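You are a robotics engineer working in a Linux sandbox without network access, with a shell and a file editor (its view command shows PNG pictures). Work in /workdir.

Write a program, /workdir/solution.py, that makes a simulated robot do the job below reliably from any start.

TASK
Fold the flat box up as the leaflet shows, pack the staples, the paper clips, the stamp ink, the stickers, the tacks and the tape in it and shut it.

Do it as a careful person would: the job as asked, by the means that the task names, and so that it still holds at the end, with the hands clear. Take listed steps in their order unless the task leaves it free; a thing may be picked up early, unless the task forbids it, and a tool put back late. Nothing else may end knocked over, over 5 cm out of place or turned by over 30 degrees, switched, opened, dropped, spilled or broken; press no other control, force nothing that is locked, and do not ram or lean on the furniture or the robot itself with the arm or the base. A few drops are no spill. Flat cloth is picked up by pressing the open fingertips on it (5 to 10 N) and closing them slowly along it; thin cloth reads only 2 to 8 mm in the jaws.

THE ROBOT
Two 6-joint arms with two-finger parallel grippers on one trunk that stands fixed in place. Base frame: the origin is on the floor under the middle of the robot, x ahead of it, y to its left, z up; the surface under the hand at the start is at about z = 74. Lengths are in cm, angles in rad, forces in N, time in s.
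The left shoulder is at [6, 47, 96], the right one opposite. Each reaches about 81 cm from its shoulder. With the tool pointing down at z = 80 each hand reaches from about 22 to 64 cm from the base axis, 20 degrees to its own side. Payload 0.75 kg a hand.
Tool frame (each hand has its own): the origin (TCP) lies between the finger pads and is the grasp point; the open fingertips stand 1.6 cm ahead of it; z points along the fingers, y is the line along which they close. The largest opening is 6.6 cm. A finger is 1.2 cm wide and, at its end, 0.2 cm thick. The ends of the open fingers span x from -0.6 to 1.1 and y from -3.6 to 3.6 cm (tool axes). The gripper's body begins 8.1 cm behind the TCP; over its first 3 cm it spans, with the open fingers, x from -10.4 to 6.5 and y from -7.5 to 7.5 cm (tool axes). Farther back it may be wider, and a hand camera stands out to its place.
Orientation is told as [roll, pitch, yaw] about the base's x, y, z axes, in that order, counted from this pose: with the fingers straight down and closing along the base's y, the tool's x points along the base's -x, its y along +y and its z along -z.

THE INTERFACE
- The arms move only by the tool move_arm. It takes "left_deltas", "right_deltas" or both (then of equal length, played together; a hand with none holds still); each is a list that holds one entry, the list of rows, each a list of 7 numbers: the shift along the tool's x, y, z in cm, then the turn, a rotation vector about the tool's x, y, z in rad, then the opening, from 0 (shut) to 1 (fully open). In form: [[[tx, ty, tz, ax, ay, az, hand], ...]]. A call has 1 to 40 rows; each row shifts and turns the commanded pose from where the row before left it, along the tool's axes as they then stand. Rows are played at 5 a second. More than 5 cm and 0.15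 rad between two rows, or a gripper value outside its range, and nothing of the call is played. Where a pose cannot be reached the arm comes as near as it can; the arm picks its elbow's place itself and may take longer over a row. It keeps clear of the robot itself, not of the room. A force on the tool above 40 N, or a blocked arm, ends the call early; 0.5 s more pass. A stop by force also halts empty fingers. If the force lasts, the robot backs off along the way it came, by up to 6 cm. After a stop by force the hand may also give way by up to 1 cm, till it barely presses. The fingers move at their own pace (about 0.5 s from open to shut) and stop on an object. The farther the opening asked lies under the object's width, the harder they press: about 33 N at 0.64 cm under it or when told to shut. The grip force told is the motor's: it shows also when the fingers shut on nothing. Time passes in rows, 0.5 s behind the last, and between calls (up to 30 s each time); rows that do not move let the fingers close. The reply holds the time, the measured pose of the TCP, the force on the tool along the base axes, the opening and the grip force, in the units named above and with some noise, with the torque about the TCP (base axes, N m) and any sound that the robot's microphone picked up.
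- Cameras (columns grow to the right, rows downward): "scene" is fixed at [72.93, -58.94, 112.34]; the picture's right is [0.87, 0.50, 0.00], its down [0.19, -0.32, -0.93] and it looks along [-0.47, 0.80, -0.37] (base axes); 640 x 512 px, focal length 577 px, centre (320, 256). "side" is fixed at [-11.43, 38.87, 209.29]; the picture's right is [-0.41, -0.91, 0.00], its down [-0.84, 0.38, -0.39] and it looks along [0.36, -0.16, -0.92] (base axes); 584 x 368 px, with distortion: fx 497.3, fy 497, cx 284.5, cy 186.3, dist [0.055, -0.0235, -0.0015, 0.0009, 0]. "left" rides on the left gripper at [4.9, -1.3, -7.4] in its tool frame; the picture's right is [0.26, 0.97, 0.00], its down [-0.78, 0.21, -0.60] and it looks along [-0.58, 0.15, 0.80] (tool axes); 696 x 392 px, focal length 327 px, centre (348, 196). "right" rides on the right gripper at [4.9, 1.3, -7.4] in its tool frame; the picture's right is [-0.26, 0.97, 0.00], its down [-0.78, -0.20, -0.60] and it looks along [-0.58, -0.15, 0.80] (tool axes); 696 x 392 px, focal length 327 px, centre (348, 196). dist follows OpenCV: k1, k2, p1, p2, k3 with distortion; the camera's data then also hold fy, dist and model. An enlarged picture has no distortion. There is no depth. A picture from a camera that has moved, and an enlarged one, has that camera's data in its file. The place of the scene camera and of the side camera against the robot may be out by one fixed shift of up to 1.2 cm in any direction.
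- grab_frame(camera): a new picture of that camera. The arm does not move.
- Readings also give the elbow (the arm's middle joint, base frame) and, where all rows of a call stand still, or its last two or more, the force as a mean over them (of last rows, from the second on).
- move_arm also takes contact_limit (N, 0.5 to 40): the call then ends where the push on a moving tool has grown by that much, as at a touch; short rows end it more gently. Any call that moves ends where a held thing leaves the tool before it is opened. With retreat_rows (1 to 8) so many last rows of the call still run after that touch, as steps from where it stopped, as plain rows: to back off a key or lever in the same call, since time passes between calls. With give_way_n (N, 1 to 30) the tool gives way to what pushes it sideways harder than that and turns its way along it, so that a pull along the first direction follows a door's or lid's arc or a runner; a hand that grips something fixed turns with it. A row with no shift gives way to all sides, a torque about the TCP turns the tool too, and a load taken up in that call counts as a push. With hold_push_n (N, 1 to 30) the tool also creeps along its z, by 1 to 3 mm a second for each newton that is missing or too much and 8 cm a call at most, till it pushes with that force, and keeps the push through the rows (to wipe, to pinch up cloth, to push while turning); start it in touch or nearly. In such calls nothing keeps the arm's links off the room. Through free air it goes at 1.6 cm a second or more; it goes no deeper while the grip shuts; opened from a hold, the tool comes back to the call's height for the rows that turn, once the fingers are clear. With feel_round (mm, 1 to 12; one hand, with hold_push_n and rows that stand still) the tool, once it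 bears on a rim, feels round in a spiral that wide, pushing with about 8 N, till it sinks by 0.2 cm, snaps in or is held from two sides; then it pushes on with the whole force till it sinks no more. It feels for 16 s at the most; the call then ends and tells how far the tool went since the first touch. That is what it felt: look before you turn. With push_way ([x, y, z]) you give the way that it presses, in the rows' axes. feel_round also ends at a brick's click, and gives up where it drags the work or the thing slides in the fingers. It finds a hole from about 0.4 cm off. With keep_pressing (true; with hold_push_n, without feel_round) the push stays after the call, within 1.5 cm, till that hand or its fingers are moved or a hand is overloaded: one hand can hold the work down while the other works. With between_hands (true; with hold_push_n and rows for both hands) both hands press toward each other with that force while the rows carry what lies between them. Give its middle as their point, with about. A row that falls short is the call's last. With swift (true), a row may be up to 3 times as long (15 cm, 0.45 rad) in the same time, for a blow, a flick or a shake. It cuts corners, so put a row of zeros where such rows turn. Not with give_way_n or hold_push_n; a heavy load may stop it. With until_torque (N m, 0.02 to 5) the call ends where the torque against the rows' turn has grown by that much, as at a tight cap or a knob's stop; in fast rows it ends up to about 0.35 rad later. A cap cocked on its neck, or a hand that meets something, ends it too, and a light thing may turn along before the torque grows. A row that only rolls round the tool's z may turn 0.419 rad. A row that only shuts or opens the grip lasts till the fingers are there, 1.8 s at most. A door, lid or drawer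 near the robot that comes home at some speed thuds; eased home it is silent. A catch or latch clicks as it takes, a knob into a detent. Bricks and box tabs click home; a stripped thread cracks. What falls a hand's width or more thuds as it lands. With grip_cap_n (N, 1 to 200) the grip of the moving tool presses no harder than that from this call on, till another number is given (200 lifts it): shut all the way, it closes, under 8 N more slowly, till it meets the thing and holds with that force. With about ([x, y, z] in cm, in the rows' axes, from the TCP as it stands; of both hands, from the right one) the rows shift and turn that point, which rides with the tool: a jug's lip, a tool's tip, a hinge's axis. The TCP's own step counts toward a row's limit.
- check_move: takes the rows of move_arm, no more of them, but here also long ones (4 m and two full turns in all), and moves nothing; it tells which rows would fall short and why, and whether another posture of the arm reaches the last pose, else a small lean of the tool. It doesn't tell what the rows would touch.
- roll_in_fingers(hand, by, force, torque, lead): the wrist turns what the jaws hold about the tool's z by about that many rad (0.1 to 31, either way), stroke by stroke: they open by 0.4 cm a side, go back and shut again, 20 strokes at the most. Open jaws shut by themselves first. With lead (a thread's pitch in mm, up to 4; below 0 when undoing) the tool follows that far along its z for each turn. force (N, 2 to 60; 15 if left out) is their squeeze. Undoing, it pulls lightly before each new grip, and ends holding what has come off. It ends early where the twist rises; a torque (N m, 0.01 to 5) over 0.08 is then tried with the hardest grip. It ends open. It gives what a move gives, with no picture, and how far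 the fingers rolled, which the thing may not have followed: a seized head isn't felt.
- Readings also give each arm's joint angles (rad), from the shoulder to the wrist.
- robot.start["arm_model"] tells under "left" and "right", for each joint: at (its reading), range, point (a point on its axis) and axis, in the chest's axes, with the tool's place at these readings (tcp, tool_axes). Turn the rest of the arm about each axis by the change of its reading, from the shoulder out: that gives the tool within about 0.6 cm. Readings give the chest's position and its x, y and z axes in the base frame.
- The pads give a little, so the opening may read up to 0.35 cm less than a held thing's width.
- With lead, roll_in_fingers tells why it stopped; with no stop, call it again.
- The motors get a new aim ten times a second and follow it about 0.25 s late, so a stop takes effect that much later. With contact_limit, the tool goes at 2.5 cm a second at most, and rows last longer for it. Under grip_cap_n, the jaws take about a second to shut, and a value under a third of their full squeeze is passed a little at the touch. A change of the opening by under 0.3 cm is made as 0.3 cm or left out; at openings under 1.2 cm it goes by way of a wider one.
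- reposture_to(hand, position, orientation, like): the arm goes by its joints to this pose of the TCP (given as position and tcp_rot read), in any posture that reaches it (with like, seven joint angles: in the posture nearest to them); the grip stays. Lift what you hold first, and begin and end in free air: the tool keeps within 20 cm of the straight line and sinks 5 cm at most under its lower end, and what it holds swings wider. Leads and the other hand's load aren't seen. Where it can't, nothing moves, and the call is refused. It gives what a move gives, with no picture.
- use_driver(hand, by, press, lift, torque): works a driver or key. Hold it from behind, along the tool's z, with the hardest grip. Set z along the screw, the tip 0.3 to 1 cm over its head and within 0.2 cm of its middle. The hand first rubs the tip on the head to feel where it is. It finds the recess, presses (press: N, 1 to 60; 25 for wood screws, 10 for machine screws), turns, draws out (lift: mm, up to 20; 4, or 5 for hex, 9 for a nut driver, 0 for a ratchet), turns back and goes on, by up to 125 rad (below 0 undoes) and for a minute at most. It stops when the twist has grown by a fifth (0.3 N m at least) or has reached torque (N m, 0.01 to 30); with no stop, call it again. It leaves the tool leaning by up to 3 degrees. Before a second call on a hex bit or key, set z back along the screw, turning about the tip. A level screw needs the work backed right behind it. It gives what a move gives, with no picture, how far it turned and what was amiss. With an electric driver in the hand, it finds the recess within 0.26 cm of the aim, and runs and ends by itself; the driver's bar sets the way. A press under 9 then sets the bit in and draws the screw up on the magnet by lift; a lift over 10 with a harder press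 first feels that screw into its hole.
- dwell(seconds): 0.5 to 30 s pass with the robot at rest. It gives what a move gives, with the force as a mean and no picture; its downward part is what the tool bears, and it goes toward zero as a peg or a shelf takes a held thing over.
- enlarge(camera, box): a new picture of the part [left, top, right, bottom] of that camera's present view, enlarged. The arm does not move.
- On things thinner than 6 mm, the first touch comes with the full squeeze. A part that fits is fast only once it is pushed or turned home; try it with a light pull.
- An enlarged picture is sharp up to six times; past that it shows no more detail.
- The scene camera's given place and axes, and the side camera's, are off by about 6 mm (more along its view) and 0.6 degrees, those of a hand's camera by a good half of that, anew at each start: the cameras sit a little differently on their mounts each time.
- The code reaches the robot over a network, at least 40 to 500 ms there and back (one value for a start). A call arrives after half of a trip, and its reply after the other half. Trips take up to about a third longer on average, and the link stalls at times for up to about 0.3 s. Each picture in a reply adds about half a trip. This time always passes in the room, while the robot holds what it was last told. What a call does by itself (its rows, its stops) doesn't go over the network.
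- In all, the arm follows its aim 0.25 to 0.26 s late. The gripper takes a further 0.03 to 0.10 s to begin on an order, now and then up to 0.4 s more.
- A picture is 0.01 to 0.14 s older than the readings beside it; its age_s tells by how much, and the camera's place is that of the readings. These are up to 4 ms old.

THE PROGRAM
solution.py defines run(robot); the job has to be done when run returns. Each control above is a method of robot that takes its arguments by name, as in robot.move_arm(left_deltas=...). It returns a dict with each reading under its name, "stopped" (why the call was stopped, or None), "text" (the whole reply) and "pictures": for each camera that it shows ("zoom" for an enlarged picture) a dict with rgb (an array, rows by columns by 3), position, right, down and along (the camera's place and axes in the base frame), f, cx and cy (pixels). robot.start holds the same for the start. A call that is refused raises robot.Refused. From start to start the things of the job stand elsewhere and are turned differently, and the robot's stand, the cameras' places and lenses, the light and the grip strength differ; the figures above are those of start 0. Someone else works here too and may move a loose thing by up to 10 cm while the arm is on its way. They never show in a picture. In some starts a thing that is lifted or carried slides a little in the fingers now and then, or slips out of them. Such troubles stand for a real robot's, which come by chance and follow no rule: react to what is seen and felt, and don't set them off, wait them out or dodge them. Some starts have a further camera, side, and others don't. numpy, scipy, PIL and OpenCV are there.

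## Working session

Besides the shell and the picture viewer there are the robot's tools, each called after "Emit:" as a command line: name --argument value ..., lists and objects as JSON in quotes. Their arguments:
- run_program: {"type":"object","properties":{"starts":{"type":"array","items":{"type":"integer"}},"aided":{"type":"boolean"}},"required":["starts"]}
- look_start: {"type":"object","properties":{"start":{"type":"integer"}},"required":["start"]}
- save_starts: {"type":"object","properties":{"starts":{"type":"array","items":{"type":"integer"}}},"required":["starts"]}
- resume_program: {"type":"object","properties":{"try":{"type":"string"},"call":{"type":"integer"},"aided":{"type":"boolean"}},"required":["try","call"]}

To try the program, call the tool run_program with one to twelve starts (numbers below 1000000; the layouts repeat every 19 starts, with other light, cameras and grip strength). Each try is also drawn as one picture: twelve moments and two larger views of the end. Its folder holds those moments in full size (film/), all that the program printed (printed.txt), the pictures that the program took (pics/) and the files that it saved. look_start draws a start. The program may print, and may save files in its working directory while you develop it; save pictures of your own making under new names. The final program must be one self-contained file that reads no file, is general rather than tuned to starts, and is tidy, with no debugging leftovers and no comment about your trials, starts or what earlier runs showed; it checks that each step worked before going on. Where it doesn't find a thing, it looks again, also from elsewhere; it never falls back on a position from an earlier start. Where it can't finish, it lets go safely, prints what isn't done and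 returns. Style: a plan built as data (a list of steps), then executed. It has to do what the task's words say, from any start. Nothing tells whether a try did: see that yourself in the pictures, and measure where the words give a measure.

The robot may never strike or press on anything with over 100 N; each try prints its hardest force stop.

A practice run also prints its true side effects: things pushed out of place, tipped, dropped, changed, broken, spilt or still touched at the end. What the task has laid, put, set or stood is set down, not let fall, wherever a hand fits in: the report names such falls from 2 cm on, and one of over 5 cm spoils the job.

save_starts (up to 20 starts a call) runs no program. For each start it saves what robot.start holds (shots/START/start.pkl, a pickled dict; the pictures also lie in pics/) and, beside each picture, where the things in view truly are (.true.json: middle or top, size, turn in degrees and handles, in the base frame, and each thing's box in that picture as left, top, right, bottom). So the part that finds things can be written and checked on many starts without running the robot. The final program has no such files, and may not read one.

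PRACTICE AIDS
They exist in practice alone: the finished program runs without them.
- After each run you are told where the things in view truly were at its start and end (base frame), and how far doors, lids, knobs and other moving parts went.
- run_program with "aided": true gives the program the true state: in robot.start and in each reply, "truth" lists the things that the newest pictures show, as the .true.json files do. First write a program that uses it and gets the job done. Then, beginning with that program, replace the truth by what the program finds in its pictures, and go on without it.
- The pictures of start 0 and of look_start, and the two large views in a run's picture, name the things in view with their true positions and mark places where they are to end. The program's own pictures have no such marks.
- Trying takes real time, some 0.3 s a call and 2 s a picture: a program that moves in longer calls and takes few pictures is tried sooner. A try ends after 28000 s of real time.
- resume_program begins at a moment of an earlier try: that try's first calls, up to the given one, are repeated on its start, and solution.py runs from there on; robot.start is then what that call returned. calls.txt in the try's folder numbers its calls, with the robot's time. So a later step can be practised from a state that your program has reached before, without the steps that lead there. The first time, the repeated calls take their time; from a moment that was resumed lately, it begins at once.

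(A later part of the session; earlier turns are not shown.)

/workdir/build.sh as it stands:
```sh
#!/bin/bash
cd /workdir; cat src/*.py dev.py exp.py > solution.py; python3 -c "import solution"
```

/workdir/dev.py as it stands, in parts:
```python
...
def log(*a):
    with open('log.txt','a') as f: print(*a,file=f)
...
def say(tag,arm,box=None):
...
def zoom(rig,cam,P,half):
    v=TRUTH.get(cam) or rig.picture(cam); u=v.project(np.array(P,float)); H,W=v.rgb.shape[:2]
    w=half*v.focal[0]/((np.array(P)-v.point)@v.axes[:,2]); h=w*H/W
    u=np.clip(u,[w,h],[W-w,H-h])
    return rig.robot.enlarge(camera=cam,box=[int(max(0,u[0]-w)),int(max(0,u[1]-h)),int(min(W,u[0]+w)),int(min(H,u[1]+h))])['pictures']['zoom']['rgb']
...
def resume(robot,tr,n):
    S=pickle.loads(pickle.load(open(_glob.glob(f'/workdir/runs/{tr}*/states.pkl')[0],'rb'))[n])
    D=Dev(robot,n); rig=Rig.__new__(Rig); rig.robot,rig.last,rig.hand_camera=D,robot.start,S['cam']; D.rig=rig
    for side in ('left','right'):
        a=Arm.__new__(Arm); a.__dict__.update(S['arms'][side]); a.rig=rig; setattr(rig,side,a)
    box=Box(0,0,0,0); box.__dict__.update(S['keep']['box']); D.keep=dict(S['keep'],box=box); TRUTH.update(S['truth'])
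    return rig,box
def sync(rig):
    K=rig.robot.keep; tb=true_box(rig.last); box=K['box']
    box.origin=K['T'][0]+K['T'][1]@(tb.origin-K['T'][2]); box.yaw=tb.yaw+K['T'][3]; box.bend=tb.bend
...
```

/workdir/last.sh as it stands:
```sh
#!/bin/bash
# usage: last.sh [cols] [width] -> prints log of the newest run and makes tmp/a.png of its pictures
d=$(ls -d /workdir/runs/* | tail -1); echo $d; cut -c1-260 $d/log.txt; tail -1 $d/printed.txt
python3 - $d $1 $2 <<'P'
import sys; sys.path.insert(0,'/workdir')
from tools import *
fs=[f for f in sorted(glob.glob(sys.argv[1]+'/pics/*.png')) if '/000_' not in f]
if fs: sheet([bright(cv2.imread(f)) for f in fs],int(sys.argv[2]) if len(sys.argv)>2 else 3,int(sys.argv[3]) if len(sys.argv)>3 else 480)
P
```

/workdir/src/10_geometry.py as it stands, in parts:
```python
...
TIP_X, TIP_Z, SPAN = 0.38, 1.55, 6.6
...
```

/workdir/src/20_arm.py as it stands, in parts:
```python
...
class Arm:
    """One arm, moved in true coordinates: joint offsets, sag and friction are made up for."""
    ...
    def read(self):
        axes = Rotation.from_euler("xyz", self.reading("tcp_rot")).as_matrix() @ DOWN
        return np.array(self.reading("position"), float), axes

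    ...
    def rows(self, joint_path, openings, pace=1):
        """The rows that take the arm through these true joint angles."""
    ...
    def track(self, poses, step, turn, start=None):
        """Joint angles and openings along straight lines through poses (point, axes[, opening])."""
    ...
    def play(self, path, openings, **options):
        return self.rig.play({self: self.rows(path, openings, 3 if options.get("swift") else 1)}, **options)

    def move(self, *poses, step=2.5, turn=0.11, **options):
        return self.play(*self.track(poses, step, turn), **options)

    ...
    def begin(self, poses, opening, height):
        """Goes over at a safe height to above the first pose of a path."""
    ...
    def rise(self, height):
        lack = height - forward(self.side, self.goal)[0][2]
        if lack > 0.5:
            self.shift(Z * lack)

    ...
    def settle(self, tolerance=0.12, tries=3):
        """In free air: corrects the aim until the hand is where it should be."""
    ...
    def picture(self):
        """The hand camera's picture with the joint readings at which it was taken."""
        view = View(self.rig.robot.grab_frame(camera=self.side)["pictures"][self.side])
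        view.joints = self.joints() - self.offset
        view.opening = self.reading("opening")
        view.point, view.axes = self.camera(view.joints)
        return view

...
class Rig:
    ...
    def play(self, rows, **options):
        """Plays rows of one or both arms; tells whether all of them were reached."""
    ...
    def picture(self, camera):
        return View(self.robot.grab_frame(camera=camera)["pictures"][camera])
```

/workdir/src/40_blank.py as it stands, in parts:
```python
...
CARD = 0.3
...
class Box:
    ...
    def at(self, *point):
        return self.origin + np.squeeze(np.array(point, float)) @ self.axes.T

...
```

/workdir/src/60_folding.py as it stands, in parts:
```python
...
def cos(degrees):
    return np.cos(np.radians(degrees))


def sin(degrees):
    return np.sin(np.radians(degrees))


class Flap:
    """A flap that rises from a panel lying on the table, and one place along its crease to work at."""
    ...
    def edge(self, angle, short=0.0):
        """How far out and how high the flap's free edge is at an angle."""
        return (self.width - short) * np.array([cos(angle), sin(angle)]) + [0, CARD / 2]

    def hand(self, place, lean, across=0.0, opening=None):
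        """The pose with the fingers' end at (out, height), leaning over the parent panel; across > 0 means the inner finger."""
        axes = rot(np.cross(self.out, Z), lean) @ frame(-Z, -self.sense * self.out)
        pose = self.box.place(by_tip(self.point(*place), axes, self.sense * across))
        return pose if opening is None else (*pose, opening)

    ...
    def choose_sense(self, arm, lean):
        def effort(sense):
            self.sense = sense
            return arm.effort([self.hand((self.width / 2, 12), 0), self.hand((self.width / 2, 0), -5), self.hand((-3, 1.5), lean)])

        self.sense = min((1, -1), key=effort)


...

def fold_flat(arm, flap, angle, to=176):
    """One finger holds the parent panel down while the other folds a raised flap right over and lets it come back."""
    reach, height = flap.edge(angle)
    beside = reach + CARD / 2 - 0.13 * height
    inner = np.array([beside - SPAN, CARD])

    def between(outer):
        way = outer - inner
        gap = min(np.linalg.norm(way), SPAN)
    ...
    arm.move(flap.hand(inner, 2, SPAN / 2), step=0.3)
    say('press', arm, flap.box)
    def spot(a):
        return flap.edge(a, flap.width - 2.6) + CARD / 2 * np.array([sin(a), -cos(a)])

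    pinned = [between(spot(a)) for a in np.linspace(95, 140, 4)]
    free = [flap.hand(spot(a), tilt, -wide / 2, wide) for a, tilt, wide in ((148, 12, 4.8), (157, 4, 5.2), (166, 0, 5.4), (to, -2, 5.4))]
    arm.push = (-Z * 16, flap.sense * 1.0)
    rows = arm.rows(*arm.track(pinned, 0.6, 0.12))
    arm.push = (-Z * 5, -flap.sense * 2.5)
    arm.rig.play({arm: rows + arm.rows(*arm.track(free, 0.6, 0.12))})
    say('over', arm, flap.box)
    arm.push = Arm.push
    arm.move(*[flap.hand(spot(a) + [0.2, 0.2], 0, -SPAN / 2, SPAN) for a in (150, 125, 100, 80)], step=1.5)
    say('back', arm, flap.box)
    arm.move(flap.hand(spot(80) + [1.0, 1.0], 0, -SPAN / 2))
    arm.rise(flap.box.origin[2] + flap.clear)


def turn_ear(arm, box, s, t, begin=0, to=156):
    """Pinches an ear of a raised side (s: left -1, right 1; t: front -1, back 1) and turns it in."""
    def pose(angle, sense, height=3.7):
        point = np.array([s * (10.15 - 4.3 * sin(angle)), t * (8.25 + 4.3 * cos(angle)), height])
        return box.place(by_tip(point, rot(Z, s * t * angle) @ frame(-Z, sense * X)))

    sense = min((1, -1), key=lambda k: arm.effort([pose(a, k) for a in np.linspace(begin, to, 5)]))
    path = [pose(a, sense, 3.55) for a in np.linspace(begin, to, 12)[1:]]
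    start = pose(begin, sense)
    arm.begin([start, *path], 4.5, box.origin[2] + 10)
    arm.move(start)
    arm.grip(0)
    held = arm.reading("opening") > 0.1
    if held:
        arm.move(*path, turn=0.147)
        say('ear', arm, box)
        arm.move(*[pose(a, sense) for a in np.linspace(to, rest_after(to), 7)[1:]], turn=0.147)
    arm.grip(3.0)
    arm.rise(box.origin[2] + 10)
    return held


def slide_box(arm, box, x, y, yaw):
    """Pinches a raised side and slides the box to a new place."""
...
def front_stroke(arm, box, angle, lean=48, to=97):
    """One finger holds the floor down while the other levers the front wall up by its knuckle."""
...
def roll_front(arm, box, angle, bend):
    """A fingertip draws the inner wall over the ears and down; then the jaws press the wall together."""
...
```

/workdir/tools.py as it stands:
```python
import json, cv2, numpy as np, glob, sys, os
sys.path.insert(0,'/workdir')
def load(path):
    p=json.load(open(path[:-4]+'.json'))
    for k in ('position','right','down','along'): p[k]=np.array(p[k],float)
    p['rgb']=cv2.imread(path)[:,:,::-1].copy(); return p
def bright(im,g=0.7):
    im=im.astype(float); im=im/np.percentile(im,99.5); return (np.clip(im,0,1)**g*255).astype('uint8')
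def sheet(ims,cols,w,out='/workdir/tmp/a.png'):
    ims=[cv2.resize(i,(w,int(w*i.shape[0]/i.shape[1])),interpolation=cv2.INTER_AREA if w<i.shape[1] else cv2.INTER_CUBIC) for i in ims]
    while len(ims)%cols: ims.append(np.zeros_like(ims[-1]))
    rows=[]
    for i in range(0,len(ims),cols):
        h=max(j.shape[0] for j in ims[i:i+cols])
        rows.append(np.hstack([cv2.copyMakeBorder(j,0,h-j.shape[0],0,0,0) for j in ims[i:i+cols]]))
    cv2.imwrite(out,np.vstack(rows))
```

Emit:
resume_program --try "030_start11" --call 172 --aided true

```text
start 11: the program ran to its end; ended at 505 s after 48 calls; force stops 0; side effects: none; picture: runs/033_start11/film.png
truly, at the start (base frame, cm): flat box middle [42.7, 23.6, 74.1], turned -3.0 degrees; staples middle [33.3, -20.1, 75.3], turned -22.0 degrees; flat box inside top [42.7, 23.8, 74.3], turned -3.0 degrees; paper clips middle [41.3, -23.9, 75.4], turned -29.0 degrees; stamp ink middle [36.6, -13.1, 75.7], turned -23.0 degrees; stickers middle [44.6, -16.8, 75.3], turned -27.0 degrees; tacks middle [39.9, -6.0, 75.4], turned -20.0 degrees; tape middle [47.9, -9.7, 75.3], turned -28.0 degrees; grey goods tray middle [40.6, -14.9, 74.6], turned -25.0 degrees; flat box left front ear middle [29.3, 13.0, 74.1], turned to -0.0 degrees (shut 90.0, open 0.0); flat box inner wall middle [41.8, 6.4, 74.1], turned to -0.0 degrees (shut 90.0, open 0.0); flat box wall top middle [41.9, 9.3, 74.1], turned to -0.0 degrees (shut 90.0, open 0.0); flat box front wall middle [42.1, 12.3, 74.1], turned to -0.0 degrees (shut 90.0, open 0.0); flat box left side middle [29.9, 24.3, 74.1], turned to 0.0 degrees (shut 90.0, open 0.0); flat box right front ear middle [54.9, 11.7, 74.1], turned to -0.0 degrees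 (shut 90.0, open 0.0); flat box left back ear middle [30.5, 35.5, 74.1], turned to 0.0 degrees (shut 90.0, open 0.0)
truly, at the end (base frame, cm): flat box middle [32.4, 24.4, 74.1], turned -23.0 degrees; staples middle [33.3, -20.1, 75.3], turned -22.0 degrees; flat box inside top [32.5, 24.6, 74.3], turned -23.0 degrees; paper clips middle [41.3, -23.9, 75.4], turned -29.0 degrees; stamp ink middle [36.6, -13.1, 75.7], turned -23.0 degrees; stickers middle [44.6, -16.8, 75.3], turned -27.0 degrees; tacks middle [39.9, -6.0, 75.4], turned -20.0 degrees; tape middle [47.9, -9.7, 75.3], turned -28.0 degrees; flat box left back ear middle [28.8, 36.7, 77.2], turned to 59.0 degrees (shut 90.0, open 0.0); flat box back wall middle [36.9, 34.8, 74.2], turned to 0.0 degrees (shut 90.0, open 0.0); flat box left side middle [22.7, 28.6, 76.8], turned to 80.6 degrees (shut 90.0, open 0.0); flat box right back ear middle [43.5, 29.4, 77.6], turned to 78.3 degrees (shut 90.0, open 0.0); flat box lid middle [41.1, 44.8, 74.2], turned to -0.0 degrees (shut 90.0, open 0.0); flat box left lid wing middle [30.4, 49.7, 74.2], turned to 0.3 degrees (shut 90.0, open 0.0); flat box left front ear middle [21.8, 19.3, 77.2], turned to 79.2 degrees (shut 90.0, open 0.0); flat box right side middle [42.5, 20.1, 76.7], turned to 72.1 degrees (shut 90.0, open 0.0)
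truly, parts that move: flat box left front ear turns from 90 (shut) to 0 (open) degrees: -0 at the start, -0.7 to 154.1 on the way, 79.2 at the end; flat box inner wall turns from 90 (shut) to 0 (open) degrees: -0 at the start, -0 to 155.4 on the way, 84.8 at the end; flat box wall top turns from 90 (shut) to 0 (open) degrees: -0 at the start, -0 to 6 on the way, 1.8 at the end; flat box front wall turns from 90 (shut) to 0 (open) degrees: -0 at the start, -0.2 to 1.6 on the way, 0.1 at the end; flat box left side turns from 90 (shut) to 0 (open) degrees: 0 at the start, 0 to 90.9 on the way, 80.6 at the end; flat box right front ear turns from 90 (shut) to 0 (open) degrees: -0 at the start, -3.5 to 152.8 on the way, 79 at the end; flat box left back ear turns from 90 (shut) to 0 (open) degrees: 0 at the start, -0.7 to 128.7 on the way, 59 at the end; flat box right side turns from 90 (shut) to 0 (open) degrees: 71.5 at the start, 71.1 to 90.5 on the way, 72.1 at the end
```

```bash
cd /workdir; ./last.sh 3 600
```

```text
/workdir/runs/033_start11
#177 press t=408 l tip=[7.86 0.08 0.49] miss=[-0.2  0.1  0.1] F=[ 3 -2 10] o=6.59/0 box=39.0,27.1,-1,0 RS=75 RBE=-1 WT=2 IW=85 LS=78
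#178 over t=412 l tip=[4.58 0.17 0.44] miss=[-0.3  0.2 -0.4] F=[-2  0  1] o=5.51/1 box=35.8,27.5,-3,0 RS=77
#179 back t=414 l tip=[7.7  0.09 2.99] miss=[0.1 0.1 0.1] F=[-1  1  1] o=6.59/0 box=35.8,27.5,-3,0 RS=72
#181 == flat t=416 l tip=[8.46 0.14 8.51] miss=[0.  0.1 0.1] F=[0 0 0] o=6.59/0 box=35.8,27.5,-3,0 
#187 press t=425 l tip=[-8.1   0.37  0.44] miss=[-0.7  0.4  0. ] F=[-4  2 21] o=6.51/0 box=36.0,27.5,-3,0 
#188 over t=428 l tip=[-5.49  0.36  0.56] miss=[-0.5  0.4 -0.3] F=[ 2 -1 -1] o=5.44/0 box=38.0,27.5,-1,0 LS=83
#189 back t=430 l tip=[-7.97  0.33  2.87] miss=[-0.3  0.3 -0. ] F=[ 1 -1  0] o=6.59/0 box=38.0,27.5,-1,0 LS=80
#191 == flat t=432 l tip=[-8.91  0.15  8.36] miss=[-0.4  0.2 -0.1] F=[ 0  0 -2] o=6.59/0 box=38.0,27.5,-1,0 
#195 ear t=446 l tip=[ 7.93 -4.41  3.48] miss=[-0.5 -0.1 -0.1] F=[-2  1  2] o=0.18/33 box=37.9,28.4,-4,0 RFE=153 RS=90
#198 == ear True t=452 l tip=[ 5.34 -8.63  8.21] miss=[-0.5 -0.  -0.2] F=[-1  0 -1] o=3.00/0 box=37.7,28.4,-5,0 RFE=79 RS=72
#202 ear t=464 l tip=[-8.73 -4.2   3.71] miss=[-0.3  0.2  0.2] F=[ 2 -1 -1] o=0.18/33 box=37.3,29.5,-3,0 LFE=154 LS=91
#205 == ear True t=470 l tip=[-6.28 -8.56  8.41] miss=[-0.4  0.1 -0. ] F=[ 0  0 -1] o=3.00/0 box=37.3,29.2,-2,0 LFE=79 LS=80
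#209 ear t=481 l tip=[8.09 4.26 3.53] miss=[-0.3 -0.  -0. ] F=[-2  3  2] o=0.18/33 box=37.5,28.4,2,0 RBE=152 RS=90
#212 == ear True t=487 l tip=[5.52 8.6  8.43] miss=[-0.3  0.  -0. ] F=[ 0  0 -1] o=3.00/0 box=37.4,28.3,3,0 RBE=78 RS=72
#216 ear t=498 l tip=[-8.73  4.44  3.59] miss=[-0.3  0.1  0. ] F=[ 1  0 -1] o=0.18/32 box=32.3,24.6,-24,0 LBE=129 LS=90
#219 == ear True t=504 l tip=[-6.24  8.74  8.35] miss=[-0.4  0.1 -0.1] F=[ 1  0 -2] o=3.00/0 box=32.4,24.4,-23,0 LBE=59 LS=81
```

```bash
cd /workdir; python3 - <<'P'
s=open('src/60_folding.py').read()
s=s.replace('''    rows = arm.rows(*arm.track(pinned, 0.6, 0.12))
    arm.push = (-Z * 5, -flap.sense * 2.5)
    arm.rig.play({arm: rows + arm.rows(*arm.track(free, 0.6, 0.12))})
''','''    for p in pinned:
        arm.move(p, step=0.6, turn=0.12); say('pinned', arm, flap.box)
    arm.push = (-Z * 5, -flap.sense * 2.5)
    for p in free:
        arm.move(p, step=0.6, turn=0.12); say('free', arm, flap.box)
''')
open('src/60_folding.py','w').write(s)
P
cat > exp.py <<'P'
def run(robot):
    rig,box=resume(robot,'030',172); L=rig.left; robot=rig.robot; sync(rig); L.adrift=False
    for s,n in ((1,'right side'),):
        fold_flat(L,Flap(box,(s*10.15,0),(s,0),5.35),box.bend[n],170); say('== flat',L,box); sync(rig)
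P
./build.sh
```

```text
(no output)
```

Emit:
resume_program --try "030_start11" --call 172 --aided true

```text
start 11: the program ran to its end; ended at 423 s after 17 calls; force stops 0; side effects: none; picture: runs/034_start11/film.png
truly, at the start (base frame, cm): flat box middle [42.7, 23.6, 74.1], turned -3.0 degrees; staples middle [33.3, -20.1, 75.3], turned -22.0 degrees; flat box inside top [42.7, 23.8, 74.3], turned -3.0 degrees; paper clips middle [41.3, -23.9, 75.4], turned -29.0 degrees; stamp ink middle [36.6, -13.1, 75.7], turned -23.0 degrees; stickers middle [44.6, -16.8, 75.3], turned -27.0 degrees; tacks middle [39.9, -6.0, 75.4], turned -20.0 degrees; tape middle [47.9, -9.7, 75.3], turned -28.0 degrees; grey goods tray middle [40.6, -14.9, 74.6], turned -25.0 degrees; flat box left front ear middle [29.3, 13.0, 74.1], turned to -0.0 degrees (shut 90.0, open 0.0); flat box inner wall middle [41.8, 6.4, 74.1], turned to -0.0 degrees (shut 90.0, open 0.0); flat box wall top middle [41.9, 9.3, 74.1], turned to -0.0 degrees (shut 90.0, open 0.0); flat box front wall middle [42.1, 12.3, 74.1], turned to -0.0 degrees (shut 90.0, open 0.0); flat box left side middle [29.9, 24.3, 74.1], turned to 0.0 degrees (shut 90.0, open 0.0); flat box right front ear middle [54.9, 11.7, 74.1], turned to -0.0 degrees (shut 90.0, open 0.0); flat box left back ear middle [30.5, 35.5, 74.1], turned to 0.0 degrees (shut 90.0, open 0.0)
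truly, at the end (base frame, cm): flat box middle [35.3, 27.4, 74.1], turned -4.0 degrees; staples middle [33.3, -20.1, 75.3], turned -22.0 degrees; flat box inside top [35.3, 27.6, 74.3], turned -4.0 degrees; paper clips middle [41.3, -23.9, 75.4], turned -29.0 degrees; stamp ink middle [36.6, -13.1, 75.7], turned -23.0 degrees; stickers middle [44.6, -16.8, 75.3], turned -27.0 degrees; tacks middle [39.9, -6.0, 75.4], turned -20.0 degrees; tape middle [47.9, -9.7, 75.3], turned -28.0 degrees; flat box right side middle [46.3, 26.7, 76.7], turned to 71.9 degrees (shut 90.0, open 0.0); flat box right back ear middle [47.0, 38.0, 76.7], turned to -1.0 degrees (shut 90.0, open 0.0); flat box right front ear middle [45.6, 15.5, 76.7], turned to -0.7 degrees (shut 90.0, open 0.0); flat box back wall middle [36.0, 38.7, 74.1], turned to -0.0 degrees (shut 90.0, open 0.0); flat box front wall middle [34.6, 16.1, 74.2], turned to 0.1 degrees (shut 90.0, open 0.0); flat box inner wall middle [34.4, 12.6, 76.8], turned to 84.8 degrees (shut 90.0, open 0.0); flat box wall top middle [34.4, 13.1, 74.2], turned to 1.8 degrees (shut 90.0, open 0.0); flat box leaflet middle [71.0, 33.5, 87.3], turned -91.0 degrees
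truly, parts that move: flat box left front ear turns from 90 (shut) to 0 (open) degrees: -0 at the start, -0 to -0 on the way, -0 at the end; flat box inner wall turns from 90 (shut) to 0 (open) degrees: -0 at the start, -0 to 84.8 on the way, 84.8 at the end; flat box wall top turns from 90 (shut) to 0 (open) degrees: -0 at the start, -0 to 1.8 on the way, 1.8 at the end; flat box front wall turns from 90 (shut) to 0 (open) degrees: -0 at the start, -0 to 0.1 on the way, 0.1 at the end; flat box left side turns from 90 (shut) to 0 (open) degrees: 0 at the start, 0 to 78.3 on the way, 78.3 at the end; flat box right front ear turns from 90 (shut) to 0 (open) degrees: -0 at the start, -0.7 to -0 on the way, -0.7 at the end; flat box left back ear turns from 90 (shut) to 0 (open) degrees: 0 at the start, -0.7 to 0 on the way, -0.7 at the end; flat box lid flap turns from 90 (shut) to 0 (open) degrees: 90 at the start, 90 to 90 on the way, 90 at the end
```

```bash
cd /workdir; ./last.sh 3 600
```

```text
/workdir/runs/034_start11
#178 press t=409 l tip=[7.79 0.53 0.49] miss=[-0.2  0.5  0.1] F=[ 3 -1 10] o=6.59/0 box=38.9,27.1,-1,0 RS=74 RBE=-1 WT=2 IW=85 LS=78
#179 pinned t=411 l tip=[7.2  0.51 1.63] miss=[-0.2  0.5  0.1] F=[ 4 -1 10] o=5.99/0 box=38.9,27.1,-1,0 RS=100
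#180 pinned t=412 l tip=[6.93 0.62 1.55] miss=[-0.1  0.6  0.1] F=[ 2  0 10] o=5.14/0 box=38.5,27.2,-1,0 RS=105
#181 pinned t=414 l tip=[6.69 0.63 1.39] miss=[-0.   0.6  0.1] F=[5 0 7] o=4.51/0 box=38.4,27.2,-1,0 RS=110
#182 pinned t=415 l tip=[6.5  0.67 1.19] miss=[0.  0.7 0.1] F=[-2  2 17] o=3.89/0 box=37.9,27.2,-2,0 RS=113
#183 free t=416 l tip=[5.54 0.41 0.88] miss=[-0.1  0.4 -0.3] F=[-1  1  2] o=4.77/0 box=36.6,27.3,-2,0 RS=93
#184 free t=417 l tip=[4.81 0.43 0.72] miss=[-0.4  0.4 -0.4] F=[-2  0  0] o=5.11/0 box=35.5,27.4,-3,0 RS=80
#185 free t=418 l tip=[4.63 0.39 0.54] miss=[-0.3  0.4 -0.4] F=[-2  0  0] o=5.40/0 box=35.3,27.4,-3,0 RS=75
#186 free t=419 l tip=[4.52 0.29 0.55] miss=[-0.4  0.3 -0.3] F=[-2  1  2] o=5.40/0 box=35.3,27.4,-4,0 RS=74
#186 over t=419 l tip=[4.52 0.29 0.55] miss=[-0.4  0.3 -0.3] F=[-2  1  2] o=5.40/0 box=35.3,27.4,-4,0 
#187 back t=421 l tip=[7.6  0.31 3.05] miss=[-0.   0.3  0.2] F=[-2  1  1] o=6.59/0 box=35.3,27.4,-4,0 RS=72
#189 == flat t=423 l tip=[8.58 0.13 8.55] miss=[0.1 0.1 0.1] F=[ 1  0 -1] o=6.59/0 box=35.3,27.4,-4,0 
```

```bash
cd /workdir; python3 - <<'P'
s=open('src/60_folding.py').read()
a=s.index('def fold_flat'); b=s.index('def turn_ear')
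s=s[:a]+'''def fold_flat(arm, flap, angle, to=172):
    """One finger holds the parent panel down while the other folds a raised flap right over and lets it come back."""
    reach, height = flap.edge(angle)
    beside = reach + CARD / 2 - 0.13 * height
    inner = np.array([beside - SPAN, CARD])

    def between(a):
        way = flap.edge(a, 1.5) + CARD / 2 * np.array([sin(a), -cos(a)]) - inner
        gap = min(np.linalg.norm(way), SPAN)
        return flap.hand(inner, np.degrees(np.arctan2(way[1], way[0])), gap / 2, gap)

    flap.choose_sense(arm, 40)
    start = flap.hand((reach + 1.0, height), 0, -SPAN / 2)
    arm.begin([start], SPAN, flap.box.origin[2] + flap.clear)
    arm.move(start, flap.hand((reach + 0.9, 1.5), -2, -SPAN / 2), flap.hand((beside, 0.7), -2, -SPAN / 2), step=1.5)
    arm.settle()
    arm.push = (-Z * 26, flap.sense * SPAN / 2)
    arm.move(flap.hand(inner, 3, SPAN / 2), step=0.3)
    say('press', arm, flap.box)
    arc = [flap.hand(inner, 25, SPAN / 2, SPAN), *[between(a) for a in np.linspace(110, to, 6)]]
    arm.push = (-Z * 26, flap.sense * 2.0)
    for p in arc:
        arm.move(p, turn=0.12, step=0.6)
        say('over', arm, flap.box)
    arm.push = (-Z * 14, flap.sense * 2.0)
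    arm.move(*arc[-2::-1], flap.hand(inner, 3, SPAN / 2, SPAN), turn=0.147, step=1.0)
    say('back', arm, flap.box)
    arm.push = Arm.push
    arm.move(flap.hand(inner + [0, 1.2], 0, SPAN / 2), flap.hand(inner + [1.5, 2.5], 0, SPAN / 2))
    arm.rise(flap.box.origin[2] + flap.clear)


'''+s[b:]
open('src/60_folding.py','w').write(s)
P
cat > exp.py <<'P'
def run(robot):
    rig,box=resume(robot,'030',172); L=rig.left; robot=rig.robot; sync(rig); L.adrift=False
    for s,n in ((1,'right side'),(-1,'left side')):
        fold_flat(L,Flap(box,(s*10.15,0),(s,0),5.35),box.bend[n],172); say('== flat',L,box); sync(rig)
P
./build.sh
```

```text
(no output)
```

Emit:
resume_program --try "030_start11" --call 172 --aided true

```text
start 11: the program ran to its end; ended at 452 s after 33 calls; force stops 1, the hardest at 43 N; side effects: none; picture: runs/035_start11/film.png
truly, at the start (base frame, cm): flat box middle [42.7, 23.6, 74.1], turned -3.0 degrees; staples middle [33.3, -20.1, 75.3], turned -22.0 degrees; flat box inside top [42.7, 23.8, 74.3], turned -3.0 degrees; paper clips middle [41.3, -23.9, 75.4], turned -29.0 degrees; stamp ink middle [36.6, -13.1, 75.7], turned -23.0 degrees; stickers middle [44.6, -16.8, 75.3], turned -27.0 degrees; tacks middle [39.9, -6.0, 75.4], turned -20.0 degrees; tape middle [47.9, -9.7, 75.3], turned -28.0 degrees; grey goods tray middle [40.6, -14.9, 74.6], turned -25.0 degrees; flat box left front ear middle [29.3, 13.0, 74.1], turned to -0.0 degrees (shut 90.0, open 0.0); flat box inner wall middle [41.8, 6.4, 74.1], turned to -0.0 degrees (shut 90.0, open 0.0); flat box wall top middle [41.9, 9.3, 74.1], turned to -0.0 degrees (shut 90.0, open 0.0); flat box front wall middle [42.1, 12.3, 74.1], turned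 to -0.0 degrees (shut 90.0, open 0.0); flat box left side middle [29.9, 24.3, 74.1], turned to 0.0 degrees (shut 90.0, open 0.0); flat box right front ear middle [54.9, 11.7, 74.1], turned to -0.0 degrees (shut 90.0, open 0.0); flat box left back ear middle [30.5, 35.5, 74.1], turned to 0.0 degrees (shut 90.0, open 0.0)
truly, at the end (base frame, cm): flat box middle [38.8, 27.1, 74.1], turned -1.0 degrees; staples middle [33.3, -20.1, 75.3], turned -22.0 degrees; flat box inside top [38.8, 27.2, 74.3], turned -1.0 degrees; paper clips middle [41.3, -23.9, 75.4], turned -29.0 degrees; stamp ink middle [36.6, -13.1, 75.7], turned -23.0 degrees; stickers middle [44.6, -16.8, 75.3], turned -27.0 degrees; tacks middle [39.9, -6.0, 75.4], turned -20.0 degrees; tape middle [47.9, -9.7, 75.3], turned -28.0 degrees; flat box left side middle [28.4, 27.3, 76.8], turned to 84.5 degrees (shut 90.0, open 0.0); flat box left front ear middle [27.7, 16.0, 76.7], turned to -9.0 degrees (shut 90.0, open 0.0); flat box left back ear middle [28.1, 38.5, 76.7], turned to -9.1 degrees (shut 90.0, open 0.0); flat box front wall middle [38.6, 15.7, 74.2], turned to 0.3 degrees (shut 90.0, open 0.0); flat box back wall middle [39.0, 38.4, 74.1], turned to -0.0 degrees (shut 90.0, open 0.0); flat box inner wall middle [38.5, 12.3, 76.8], turned to 84.8 degrees (shut 90.0, open 0.0); flat box wall top middle [38.5, 12.8, 74.2], turned to 1.7 degrees (shut 90.0, open 0.0); flat box right side middle [49.3, 26.9, 76.8], turned to 82.4 degrees (shut 90.0, open 0.0)
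truly, parts that move: flat box left front ear turns from 90 (shut) to 0 (open) degrees: -0 at the start, -26.8 to -0 on the way, -9 at the end; flat box inner wall turns from 90 (shut) to 0 (open) degrees: -0 at the start, -0 to 84.8 on the way, 84.8 at the end; flat box wall top turns from 90 (shut) to 0 (open) degrees: -0 at the start, -0 to 1.8 on the way, 1.7 at the end; flat box front wall turns from 90 (shut) to 0 (open) degrees: -0 at the start, -0 to 0.4 on the way, 0.3 at the end; flat box left side turns from 90 (shut) to 0 (open) degrees: 0 at the start, 0 to 145.5 on the way, 84.5 at the end; flat box right front ear turns from 90 (shut) to 0 (open) degrees: -0 at the start, -15.9 to -0 on the way, -7 at the end; flat box left back ear turns from 90 (shut) to 0 (open) degrees: 0 at the start, -27 to 0 on the way, -9.1 at the end; flat box lid flap turns from 90 (shut) to 0 (open) degrees: 90 at the start, 90 to 90 on the way, 90 at the end
```

```bash
cd /workdir; ./last.sh 3 600
```

```text
/workdir/runs/035_start11
#178 press t=409 l tip=[7.55 0.31 0.46] miss=[-0.5  0.3 -0. ] F=[ 2 -2 16] o=6.59/0 box=38.8,27.1,-1,0 RS=77 RBE=-1 WT=2 IW=85 LS=78
#179 over t=411 l tip=[7.29 0.36 1.77] miss=[-0.4  0.4  0.1] F=[ 1 -1 19] o=6.47/0 box=38.8,27.1,-1,0 RS=96
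#180 over t=412 l tip=[6.51 0.31 2.13] miss=[-0.3  0.3  0.1] F=[ 0  0 26] o=5.33/0 box=38.9,27.1,-1,0 RS=116
#181 over t=414 l tip=[6.22 0.27 1.99] miss=[-0.2  0.3  0.1] F=[ 0  0 27] o=4.51/0 box=38.9,27.1,-1,0 RS=125
#182 over t=415 l tip=[6.03 0.22 1.78] miss=[-0.1  0.2  0.2] F=[ 1  1 26] o=3.74/0 box=38.9,27.1,-1,0 RS=134 RFE=-1
#183 over t=417 l tip=[5.96 0.29 1.49] miss=[0.1 0.3 0.2] F=[ 1  2 22] o=2.92/6 box=38.9,27.1,-1,0 RS=143 RBE=-15 RFE=-15
#184 over t=418 l tip=[6.31 0.33 1.93] miss=[0. 0. 0.] F=[1 0 4] o=2.37/1 box=38.8,27.2,-1,0 RS=139 RBE=-13 RFE=-13 >>stopped in row 1 (left hand): the held thing left the tool; the commanded pose is now the measured one
#185 over t=420 l tip=[6.36 0.31 1.6 ] miss=[0.8 0.3 1. ] F=[ 1  3 26] o=1.92/6 box=38.6,27.2,-2,0 RS=144 RFE=-16 RBE=-16
#186 back t=423 l tip=[ 7.62 -0.16  0.46] miss=[-0.4 -0.2 -0. ] F=[-5  3 15] o=6.59/0 box=37.9,27.3,-2,0 RS=83 RFE=-7 RBE=-7
#188 == flat t=426 l tip=[ 9.69 -0.17  8.61] miss=[ 0.1 -0.2  0.2] F=[ 0 -1 -1] o=6.59/0 box=37.9,27.3,-2,0 
#195 press t=436 l tip=[-8.02  0.38  0.48] miss=[-0.6  0.4  0. ] F=[-5  4 30] o=6.51/0 box=38.0,27.3,-1,0 
#196 over t=437 l tip=[-7.62  0.43  1.66] miss=[-0.5  0.4 -0. ] F=[-6  6 31] o=6.36/0 box=38.1,27.3,-1,0 LS=95
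#197 over t=439 l tip=[-7.02  0.42  2.07] miss=[-0.5  0.4 -0. ] F=[-6  5 30] o=5.77/0 box=38.1,27.3,-1,0 LS=107
#198 over t=440 l tip=[-6.66  0.41  1.93] miss=[-0.5  0.4  0. ] F=[-8  4 31] o=4.96/0 box=38.1,27.3,-1,0 LS=117
#199 over t=442 l tip=[-6.5   0.41  1.65] miss=[-0.6  0.4 -0. ] F=[-8  5 29] o=4.07/0 box=38.0,27.3,-1,0 LS=126
#200 over t=443 l tip=[-6.47  0.36  1.37] miss=[-0.9  0.4  0. ] F=[-6  3 22] o=3.33/0 box=38.1,27.3,-1,0 LS=136 LFE=-4 LBE=-4
#201 over t=445 l tip=[-6.3   0.28  1.15] miss=[-0.9  0.3  0.2] F=[-3  2 22] o=3.03/6 box=38.1,27.3,-1,0 LS=144 LFE=-19 LBE=-19
#202 over t=446 l tip=[-6.46  0.35  1.51] miss=[0. 0. 0.] F=[-2  1  6] o=2.41/2 box=38.1,27.3,-1,0 LS=146 LFE=-27 LBE=-27 >>stopped in row 3 (left hand): the force on the tool passed its limit at 43 N (the readings are from after the stop); the commanded pose 
#203 back t=450 l tip=[-7.1  -0.17  0.5 ] miss=[ 0.3 -0.2  0. ] F=[ 2 -2  3] o=6.59/0 box=38.8,27.0,-1,0 LS=84 LFE=-9 LBE=-9
#205 == flat t=452 l tip=[-8.44 -0.36  8.65] miss=[ 0.4 -0.4  0.2] F=[ 0  0 -2] o=6.59/0 box=38.8,27.1,-1,0 
```

```bash
cd /workdir; python3 - <<'P'
s=open('src/60_folding.py').read()
s=s.replace('''    for p in arc:
        arm.move(p, turn=0.12, step=0.6)
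        say('over', arm, flap.box)
''','''    arm.move(*arc, turn=0.12, step=0.6)
    say('over', arm, flap.box)
    if hold:
        arm.rig.last = arm.rig.robot.dwell(seconds=hold)
        say('held', arm, flap.box)
''').replace("def fold_flat(arm, flap, angle, to=172):","def fold_flat(arm, flap, angle, to=172, hold=0):")
open('src/60_folding.py','w').write(s)
P
cat > exp.py <<'P'
def run(robot):
    rig,box=resume(robot,'030',172); L=rig.left; robot=rig.robot; sync(rig); L.adrift=False
    for s,n,hold in ((1,'right side',0),(1,'right side',0),(1,'right side',20)):
        fold_flat(L,Flap(box,(s*10.15,0),(s,0),5.35),box.bend[n],135,hold); say('== flat',L,box); sync(rig); log(box.bend[n])
    rig.last=robot.dwell(seconds=20); sync(rig); log(box.bend[n])
P
./build.sh
```

```text
(no output)
```

Emit:
resume_program --try "030_start11" --call 172 --aided true

```text
start 11: the program ran to its end; ended at 491 s after 30 calls; force stops 0; side effects: none; picture: runs/036_start11/film.png
truly, at the start (base frame, cm): flat box middle [42.7, 23.6, 74.1], turned -3.0 degrees; staples middle [33.3, -20.1, 75.3], turned -22.0 degrees; flat box inside top [42.7, 23.8, 74.3], turned -3.0 degrees; paper clips middle [41.3, -23.9, 75.4], turned -29.0 degrees; stamp ink middle [36.6, -13.1, 75.7], turned -23.0 degrees; stickers middle [44.6, -16.8, 75.3], turned -27.0 degrees; tacks middle [39.9, -6.0, 75.4], turned -20.0 degrees; tape middle [47.9, -9.7, 75.3], turned -28.0 degrees; grey goods tray middle [40.6, -14.9, 74.6], turned -25.0 degrees; flat box left front ear middle [29.3, 13.0, 74.1], turned to -0.0 degrees (shut 90.0, open 0.0); flat box inner wall middle [41.8, 6.4, 74.1], turned to -0.0 degrees (shut 90.0, open 0.0); flat box wall top middle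 [41.9, 9.3, 74.1], turned to -0.0 degrees (shut 90.0, open 0.0); flat box front wall middle [42.1, 12.3, 74.1], turned to -0.0 degrees (shut 90.0, open 0.0); flat box left side middle [29.9, 24.3, 74.1], turned to 0.0 degrees (shut 90.0, open 0.0); flat box right front ear middle [54.9, 11.7, 74.1], turned to -0.0 degrees (shut 90.0, open 0.0); flat box left back ear middle [30.5, 35.5, 74.1], turned to 0.0 degrees (shut 90.0, open 0.0)
truly, at the end (base frame, cm): flat box middle [38.3, 27.3, 74.1], turned -2.0 degrees; staples middle [33.3, -20.1, 75.3], turned -22.0 degrees; flat box inside top [38.3, 27.5, 74.3], turned -2.0 degrees; paper clips middle [41.3, -23.9, 75.4], turned -29.0 degrees; stamp ink middle [36.6, -13.1, 75.7], turned -23.0 degrees; stickers middle [44.6, -16.8, 75.3], turned -27.0 degrees; tacks middle [39.9, -6.0, 75.4], turned -20.0 degrees; tape middle [47.9, -9.7, 75.3], turned -28.0 degrees; flat box right side middle [48.9, 27.1, 76.8], turned to 79.5 degrees (shut 90.0, open 0.0); flat box right front ear middle [48.7, 15.8, 76.7], turned to -1.1 degrees (shut 90.0, open 0.0); flat box right back ear middle [49.3, 38.3, 76.7], turned to -1.1 degrees (shut 90.0, open 0.0); flat box front wall middle [38.0, 16.0, 74.2], turned to 0.2 degrees (shut 90.0, open 0.0); flat box back wall middle [38.6, 38.7, 74.2], turned to 0.0 degrees (shut 90.0, open 0.0); flat box inner wall middle [37.9, 12.6, 76.8], turned to 84.8 degrees (shut 90.0, open 0.0); flat box wall top middle [37.9, 13.0, 74.2], turned to 1.7 degrees (shut 90.0, open 0.0); flat box left side middle [27.6, 27.6, 76.8], turned to 78.3 degrees (shut 90.0, open 0.0)
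truly, parts that move: flat box left front ear turns from 90 (shut) to 0 (open) degrees: -0 at the start, -0 to -0 on the way, -0 at the end; flat box inner wall turns from 90 (shut) to 0 (open) degrees: -0 at the start, -0 to 84.8 on the way, 84.8 at the end; flat box wall top turns from 90 (shut) to 0 (open) degrees: -0 at the start, -0 to 1.8 on the way, 1.7 at the end; flat box front wall turns from 90 (shut) to 0 (open) degrees: -0 at the start, -0 to 0.2 on the way, 0.2 at the end; flat box left side turns from 90 (shut) to 0 (open) degrees: 0 at the start, 0 to 78.3 on the way, 78.3 at the end; flat box right front ear turns from 90 (shut) to 0 (open) degrees: -0 at the start, -4.3 to -0 on the way, -1.1 at the end; flat box left back ear turns from 90 (shut) to 0 (open) degrees: 0 at the start, -0.7 to 0 on the way, -0.7 at the end; flat box lid flap turns from 90 (shut) to 0 (open) degrees: 90 at the start, 90 to 90 on the way, 90 at the end
```

```bash
cd /workdir; ./last.sh 3 600
```

```text
/workdir/runs/036_start11
#177 press t=408 l tip=[7.73 0.19 0.47] miss=[-0.3  0.2 -0. ] F=[ 4 -2 16] o=6.55/0 box=39.0,27.1,-1,0 RS=77 RBE=-1 WT=2 IW=85 LS=78
#178 over t=412 l tip=[6.19 0.07 1.77] miss=[0.1 0.1 0.1] F=[ 2 -1 25] o=3.74/0 box=39.0,27.1,-1,0 RS=134
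#179 back t=415 l tip=[7.94 0.06 0.49] miss=[-0.1  0.   0. ] F=[-3  1 17] o=6.59/1 box=38.9,27.2,-1,0 RS=75
#181 == flat t=417 l tip=[ 9.57 -0.13  8.55] miss=[ 0.  -0.1  0.1] F=[0 0 0] o=6.55/0 box=38.9,27.2,-1,0 
74.7
#186 press t=424 l tip=[7.32 0.28 0.42] miss=[-0.4  0.3 -0.1] F=[ 0  2 21] o=6.59/0 box=38.5,27.2,-1,0 RS=80
#187 over t=427 l tip=[5.76 0.12 1.79] miss=[-0.2  0.1  0.2] F=[-4  1 31] o=4.11/0 box=38.6,27.2,-1,0 RS=134
#188 back t=430 l tip=[ 7.48 -0.01  0.48] miss=[-0.2 -0.   0. ] F=[-3  2 21] o=6.59/0 box=38.6,27.2,-1,0 RS=80
#190 == flat t=433 l tip=[9.1  0.01 8.21] miss=[-0.1  0.  -0.2] F=[ 0  1 -2] o=6.59/0 box=38.6,27.2,-1,0 RS=76
76.0
#196 press t=440 l tip=[7.24 0.24 0.46] miss=[-0.3  0.3 -0. ] F=[ 2 -2 19] o=6.59/0 box=38.3,27.3,-2,0 RS=82
#197 over t=443 l tip=[5.64 0.15 1.69] miss=[-0.3  0.2  0.1] F=[ 0  1 28] o=4.03/0 box=38.3,27.3,-2,0 RS=137 RFE=-4 RBE=-4
#198 held t=464 l tip=[5.63 0.16 1.69] miss=[-0.3  0.2  0.1] F=[ 1 -1 32] o=4.11/0 box=38.3,27.3,-2,0 RS=136 RFE=-3 RBE=-3
#199 back t=467 l tip=[ 7.33 -0.01  0.49] miss=[-0.3 -0.   0. ] F=[-4  1 20] o=6.59/0 box=38.3,27.3,-2,0 RS=81 RFE=-1 RBE=-1
#201 == flat t=470 l tip=[9.15 0.36 8.05] miss=[ 0.1  0.4 -0.4] F=[ 0  0 -1] o=6.59/0 box=38.3,27.3,-2,0 RS=80
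79.5
79.5
```

```bash
cd /workdir; cat > exp.py <<'P'
def run(robot):
    rig,box=resume(robot,'035',205); L=rig.left; robot=rig.robot; sync(rig)
    for s,t in ((1,-1),(-1,-1),(1,1),(-1,1)):
        ok=turn_ear(L,box,s,t,-6); say(f'== ear {ok}',L,box); sync(rig)
    if abs(box.yaw)>10 or box.origin[0]<35:
        slide_box(L,box,38,26,0); say('== slide',L,box); sync(rig)
    for k in range(4):
        ok=front_stroke(L,box,box.bend['front wall']); say(f'== front {ok}',L,box); sync(rig)
        if box.bend['front wall']>42: break
    L.picture()
    roll_front(L,box,box.bend['front wall'],box.bend['wall top']+box.bend['inner wall'])
    zoom(rig,'scene',box.at(0,-5,3),18)
P
./build.sh
```

```text
(no output)
```

Emit:
resume_program --try "035_start11" --call 205 --aided true

```text
start 11: the program crashed; ended at 579 s after 55 calls; force stops 1, the hardest at 43 N; side effects: flat box is still touched; flat box front is still touched; flat box roll is still touched; flat box inner is still touched; picture: runs/037_start11/film.png
truly, at the start (base frame, cm): flat box middle [42.7, 23.6, 74.1], turned -3.0 degrees; staples middle [33.3, -20.1, 75.3], turned -22.0 degrees; flat box inside top [42.7, 23.8, 74.3], turned -3.0 degrees; paper clips middle [41.3, -23.9, 75.4], turned -29.0 degrees; stamp ink middle [36.6, -13.1, 75.7], turned -23.0 degrees; stickers middle [44.6, -16.8, 75.3], turned -27.0 degrees; tacks middle [39.9, -6.0, 75.4], turned -20.0 degrees; tape middle [47.9, -9.7, 75.3], turned -28.0 degrees; grey goods tray middle [40.6, -14.9, 74.6], turned -25.0 degrees; flat box left front ear middle [29.3, 13.0, 74.1], turned to -0.0 degrees (shut 90.0, open 0.0); flat box inner wall middle [41.8, 6.4, 74.1], turned to -0.0 degrees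 (shut 90.0, open 0.0); flat box wall top middle [41.9, 9.3, 74.1], turned to -0.0 degrees (shut 90.0, open 0.0); flat box front wall middle [42.1, 12.3, 74.1], turned to -0.0 degrees (shut 90.0, open 0.0); flat box left side middle [29.9, 24.3, 74.1], turned to 0.0 degrees (shut 90.0, open 0.0); flat box right front ear middle [54.9, 11.7, 74.1], turned to -0.0 degrees (shut 90.0, open 0.0); flat box left back ear middle [30.5, 35.5, 74.1], turned to 0.0 degrees (shut 90.0, open 0.0)
truly, at the end (base frame, cm): flat box middle [37.8, 29.9, 74.1], turned -3.0 degrees; staples middle [33.3, -20.1, 75.3], turned -22.0 degrees; flat box inside top [37.8, 30.1, 74.3], turned -3.0 degrees; paper clips middle [41.3, -23.9, 75.4], turned -29.0 degrees; stamp ink middle [36.6, -13.1, 75.7], turned -23.0 degrees; stickers middle [44.6, -16.8, 75.3], turned -27.0 degrees; tacks middle [39.9, -6.0, 75.4], turned -20.0 degrees; tape middle [47.9, -9.7, 75.3], turned -28.0 degrees; flat box front wall middle [37.3, 19.0, 75.5], turned to 29.9 degrees (shut 90.0, open 0.0); flat box wall top middle [37.2, 16.4, 77.0], turned to 2.4 degrees (shut 90.0, open 0.0); flat box inner wall middle [37.2, 17.3, 79.5], turned to 85.9 degrees (shut 90.0, open 0.0); flat box left front ear middle [29.9, 21.4, 77.1], turned to 79.3 degrees (shut 90.0, open 0.0); flat box right front ear middle [45.2, 20.3, 77.2], turned to 71.0 degrees (shut 90.0, open 0.0); flat box left side middle [27.4, 30.4, 76.8], turned to 84.8 degrees (shut 90.0, open 0.0); flat box right side middle [48.4, 29.4, 76.8], turned to 81.1 degrees (shut 90.0, open 0.0); flat box left back ear middle [30.7, 39.1, 77.0], turned to 79.3 degrees (shut 90.0, open 0.0)
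truly, parts that move: flat box left front ear turns from 90 (shut) to 0 (open) degrees: -0 at the start, -26.8 to 154.9 on the way, 79.3 at the end; flat box inner wall turns from 90 (shut) to 0 (open) degrees: -0 at the start, -0 to 108.4 on the way, 85.9 at the end; flat box wall top turns from 90 (shut) to 0 (open) degrees: -0 at the start, -0 to 7.9 on the way, 2.4 at the end; flat box front wall turns from 90 (shut) to 0 (open) degrees: -0 at the start, -0 to 30 on the way, 29.9 at the end; flat box left side turns from 90 (shut) to 0 (open) degrees: 0 at the start, 0 to 145.5 on the way, 84.8 at the end; flat box right front ear turns from 90 (shut) to 0 (open) degrees: -0 at the start, -15.9 to 141 on the way, 71 at the end; flat box left back ear turns from 90 (shut) to 0 (open) degrees: 0 at the start, -27 to 154.8 on the way, 79.3 at the end; flat box lid flap turns from 90 (shut) to 0 (open) degrees: 90 at the start, 89.7 to 90 on the way, 89.7 at the end
Traceback (most recent call last):
  File "solution.py", line 828, in run
    ok=front_stroke(L,box,box.bend['front wall']); say(f'== front {ok}',L,box); sync(rig)
  File "solution.py", line 710, in front_stroke
    arm.move(*[flap.hand((inner, CARD), tilt + 2, wide / 2, wide) for tilt, wide in back], turn=0.147, grip_cap_n=200)
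    ~~~~~~~~^^^^^^^^^^^^^^^^^^^^^^^^^^^^^^^^^^^^^^^^^^^^^^^^^^^^^^^^^^^^^^^^^^^^^^^^^^^^^^^^^^^^^^^^^^^^^^^^^^^^^^^^^^
  File "solution.py", line 197, in move
    return self.play(*self.track(poses, step, turn), **options)
                      ~~~~~~~~~~^^^^^^^^^^^^^^^^^^^
  File "solution.py", line 187, in track
    raise Trouble(f"the {self.side} hand cannot reach {np.round(pose[0])}")
<run_path>.Trouble: the left hand cannot reach [37. 18. 77.]
```

```bash
cd /workdir; ./last.sh 3 600
```

```text
/workdir/runs/037_start11
#210 ear t=468 l tip=[ 8.09 -4.51  3.35] miss=[-0.3 -0.2 -0.2] F=[-2  1  0] o=0.18/33 box=40.9,29.7,-16,0 RFE=141 RS=90 IW=85 WT=2 RBE=-7 LS=84
#213 == ear True t=474 l tip=[ 5.56 -8.74  8.23] miss=[-0.3 -0.1 -0.2] F=[ 0  0 -2] o=3.00/0 box=40.7,29.4,-16,0 RFE=70 RS=83 LFE=-9
#217 ear t=486 l tip=[-8.32 -4.62  3.67] miss=[-0.  -0.3  0.1] F=[ 1 -2  0] o=0.18/33 box=40.6,29.5,-16,0 LFE=155 LS=92 LBE=-9
#220 == ear True t=492 l tip=[-6.02 -8.75  8.49] miss=[-0.2 -0.1  0. ] F=[ 1  0 -1] o=3.00/0 box=40.5,29.6,-16,0 LFE=80 LS=85
#224 ear t=504 l tip=[8.39 4.25 3.51] miss=[-0.  -0.1 -0. ] F=[-2  1  4] o=0.18/33 box=40.6,28.9,-13,0 RBE=154 RS=90
#227 == ear True t=509 l tip=[5.84 8.59 8.21] miss=[-0.  -0.  -0.2] F=[-1 -1 -1] o=3.00/0 box=40.5,28.9,-12,0 RBE=80 RS=83
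#231 ear t=522 l tip=[-8.33  4.24  3.58] miss=[ 0.  -0.1  0. ] F=[3 0 1] o=0.18/33 box=40.3,28.6,-13,0 LBE=155 LS=92
#234 == ear True t=527 l tip=[-5.85  8.4   8.42] miss=[-0.  -0.2 -0. ] F=[ 0  0 -1] o=3.00/0 box=40.2,28.6,-13,0 LBE=80 LS=85
#240 == slide t=539 l tip=[-10.44  -0.31   8.34] miss=[-0.2 -0.3 -0.1] F=[ 0  1 -1] o=3.00/0 box=38.2,26.9,1,0 
#248 press t=552 l tip=[ -0.2  -11.5    0.13] miss=[-0.2 -0.2 -0. ] F=[ 3 -5 21] o=6.59/0 box=38.2,27.0,1,0 
#249 tilt 0.45 3.98 t=559 l tip=[ -0.54 -10.63   1.45] miss=[0. 0. 0.] F=[ 2 -8 18] o=5.77/12 box=38.1,27.8,0,0 FW=23 IW=98 WT=4 >>left hand out of reach, approached as far as the arm can: row 5 (row 5: joint 6 at its end (1 is at the shoulder); short by 0.4 c
#250 back t=560 l tip=[ -0.63 -10.62   1.39] miss=[0. 0. 0.] F=[ 4 -8 18] o=5.70/32 box=38.1,27.8,0,0 IW=108 WT=8 >>left hand out of reach, approached as far as the arm can: row 1 (row 1: joint 6 at its end (1 is at the shoulder); short by 1.1 cm and 0.105 rad
#251 == front False t=561 l tip=[-0.99 -9.08  8.02] miss=[-0.3  1.5 -1.5] F=[ 0  0 -1] o=6.59/0 box=37.8,29.2,-1,0 IW=86 FW=8 WT=2
#259 press t=572 l tip=[ -0.3  -11.43   0.1 ] miss=[-0.3 -0.  -0.1] F=[ 3 -3 17] o=6.59/0 box=37.8,29.2,-1,0 
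#260 tilt 0.61 4.08 t=579 l tip=[ -0.7  -10.8    1.27] miss=[0. 0. 0.] F=[ 2 -6 15] o=5.77/4 box=37.8,29.9,-3,0 FW=30 RS=81 >>left hand out of reach, approached as far as the arm can: row 5 (row 5: joint 6 at its end (1 is at the shoulder); short by 0.6 cm and
<run_path>.Trouble: the left hand cannot reach [37. 18. 77.]
```

```bash
cd /workdir; grep "out of reach" runs/037_start11/log.txt | cut -c150-600; python3 - <<'P'
import pickle,numpy as np
S=pickle.load(open('/workdir/shots/11/start.pkl','rb'))
for j in S['arm_model']['left']['joints'] if 'joints' in S['arm_model']['left'] else S['arm_model']['left']: print(j)
import solution as s
st=pickle.load(open('runs/037_start11/states.pkl','rb'))
for n in (240,248,249,250,259,260):
    a=pickle.loads(st[n])['arms']['left']; print(n,a['goal'],a['offset'])
P
```

```text
each, approached as far as the arm can: row 5 (row 5: joint 6 at its end (1 is at the shoulder); short by 0.4 cm and 0.07 rad)
d as far as the arm can: row 1 (row 1: joint 6 at its end (1 is at the shoulder); short by 1.1 cm and 0.105 rad)
 approached as far as the arm can: row 5 (row 5: joint 6 at its end (1 is at the shoulder); short by 0.6 cm and 0.105 rad)
at
range
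point
axis
slides
tcp
tool_axes
240 [ 0.78  0.11  2.24 -0.    0.79 -0.8 ] [-0.   -0.01 -0.    0.07  0.02  0.03]
248 [ 0.82  0.67  1.62 -0.05  0.88 -2.29] [-0.   -0.01 -0.    0.07  0.02  0.03]
249 [ 0.65  0.52  1.95  0.64  0.52 -3.03] [-0.   -0.01 -0.    0.07  0.02  0.03]
250 [ 0.65  0.52  1.95  0.65  0.52 -3.04] [-0.   -0.01 -0.    0.07  0.02  0.03]
259 [ 0.8   0.62  1.73 -0.05  0.83 -2.34] [-0.   -0.01 -0.    0.07  0.02  0.03]
260 [ 0.64  0.49  2.    0.56  0.53 -3.02] [-0.   -0.01 -0.    0.07  0.02  0.03]
```

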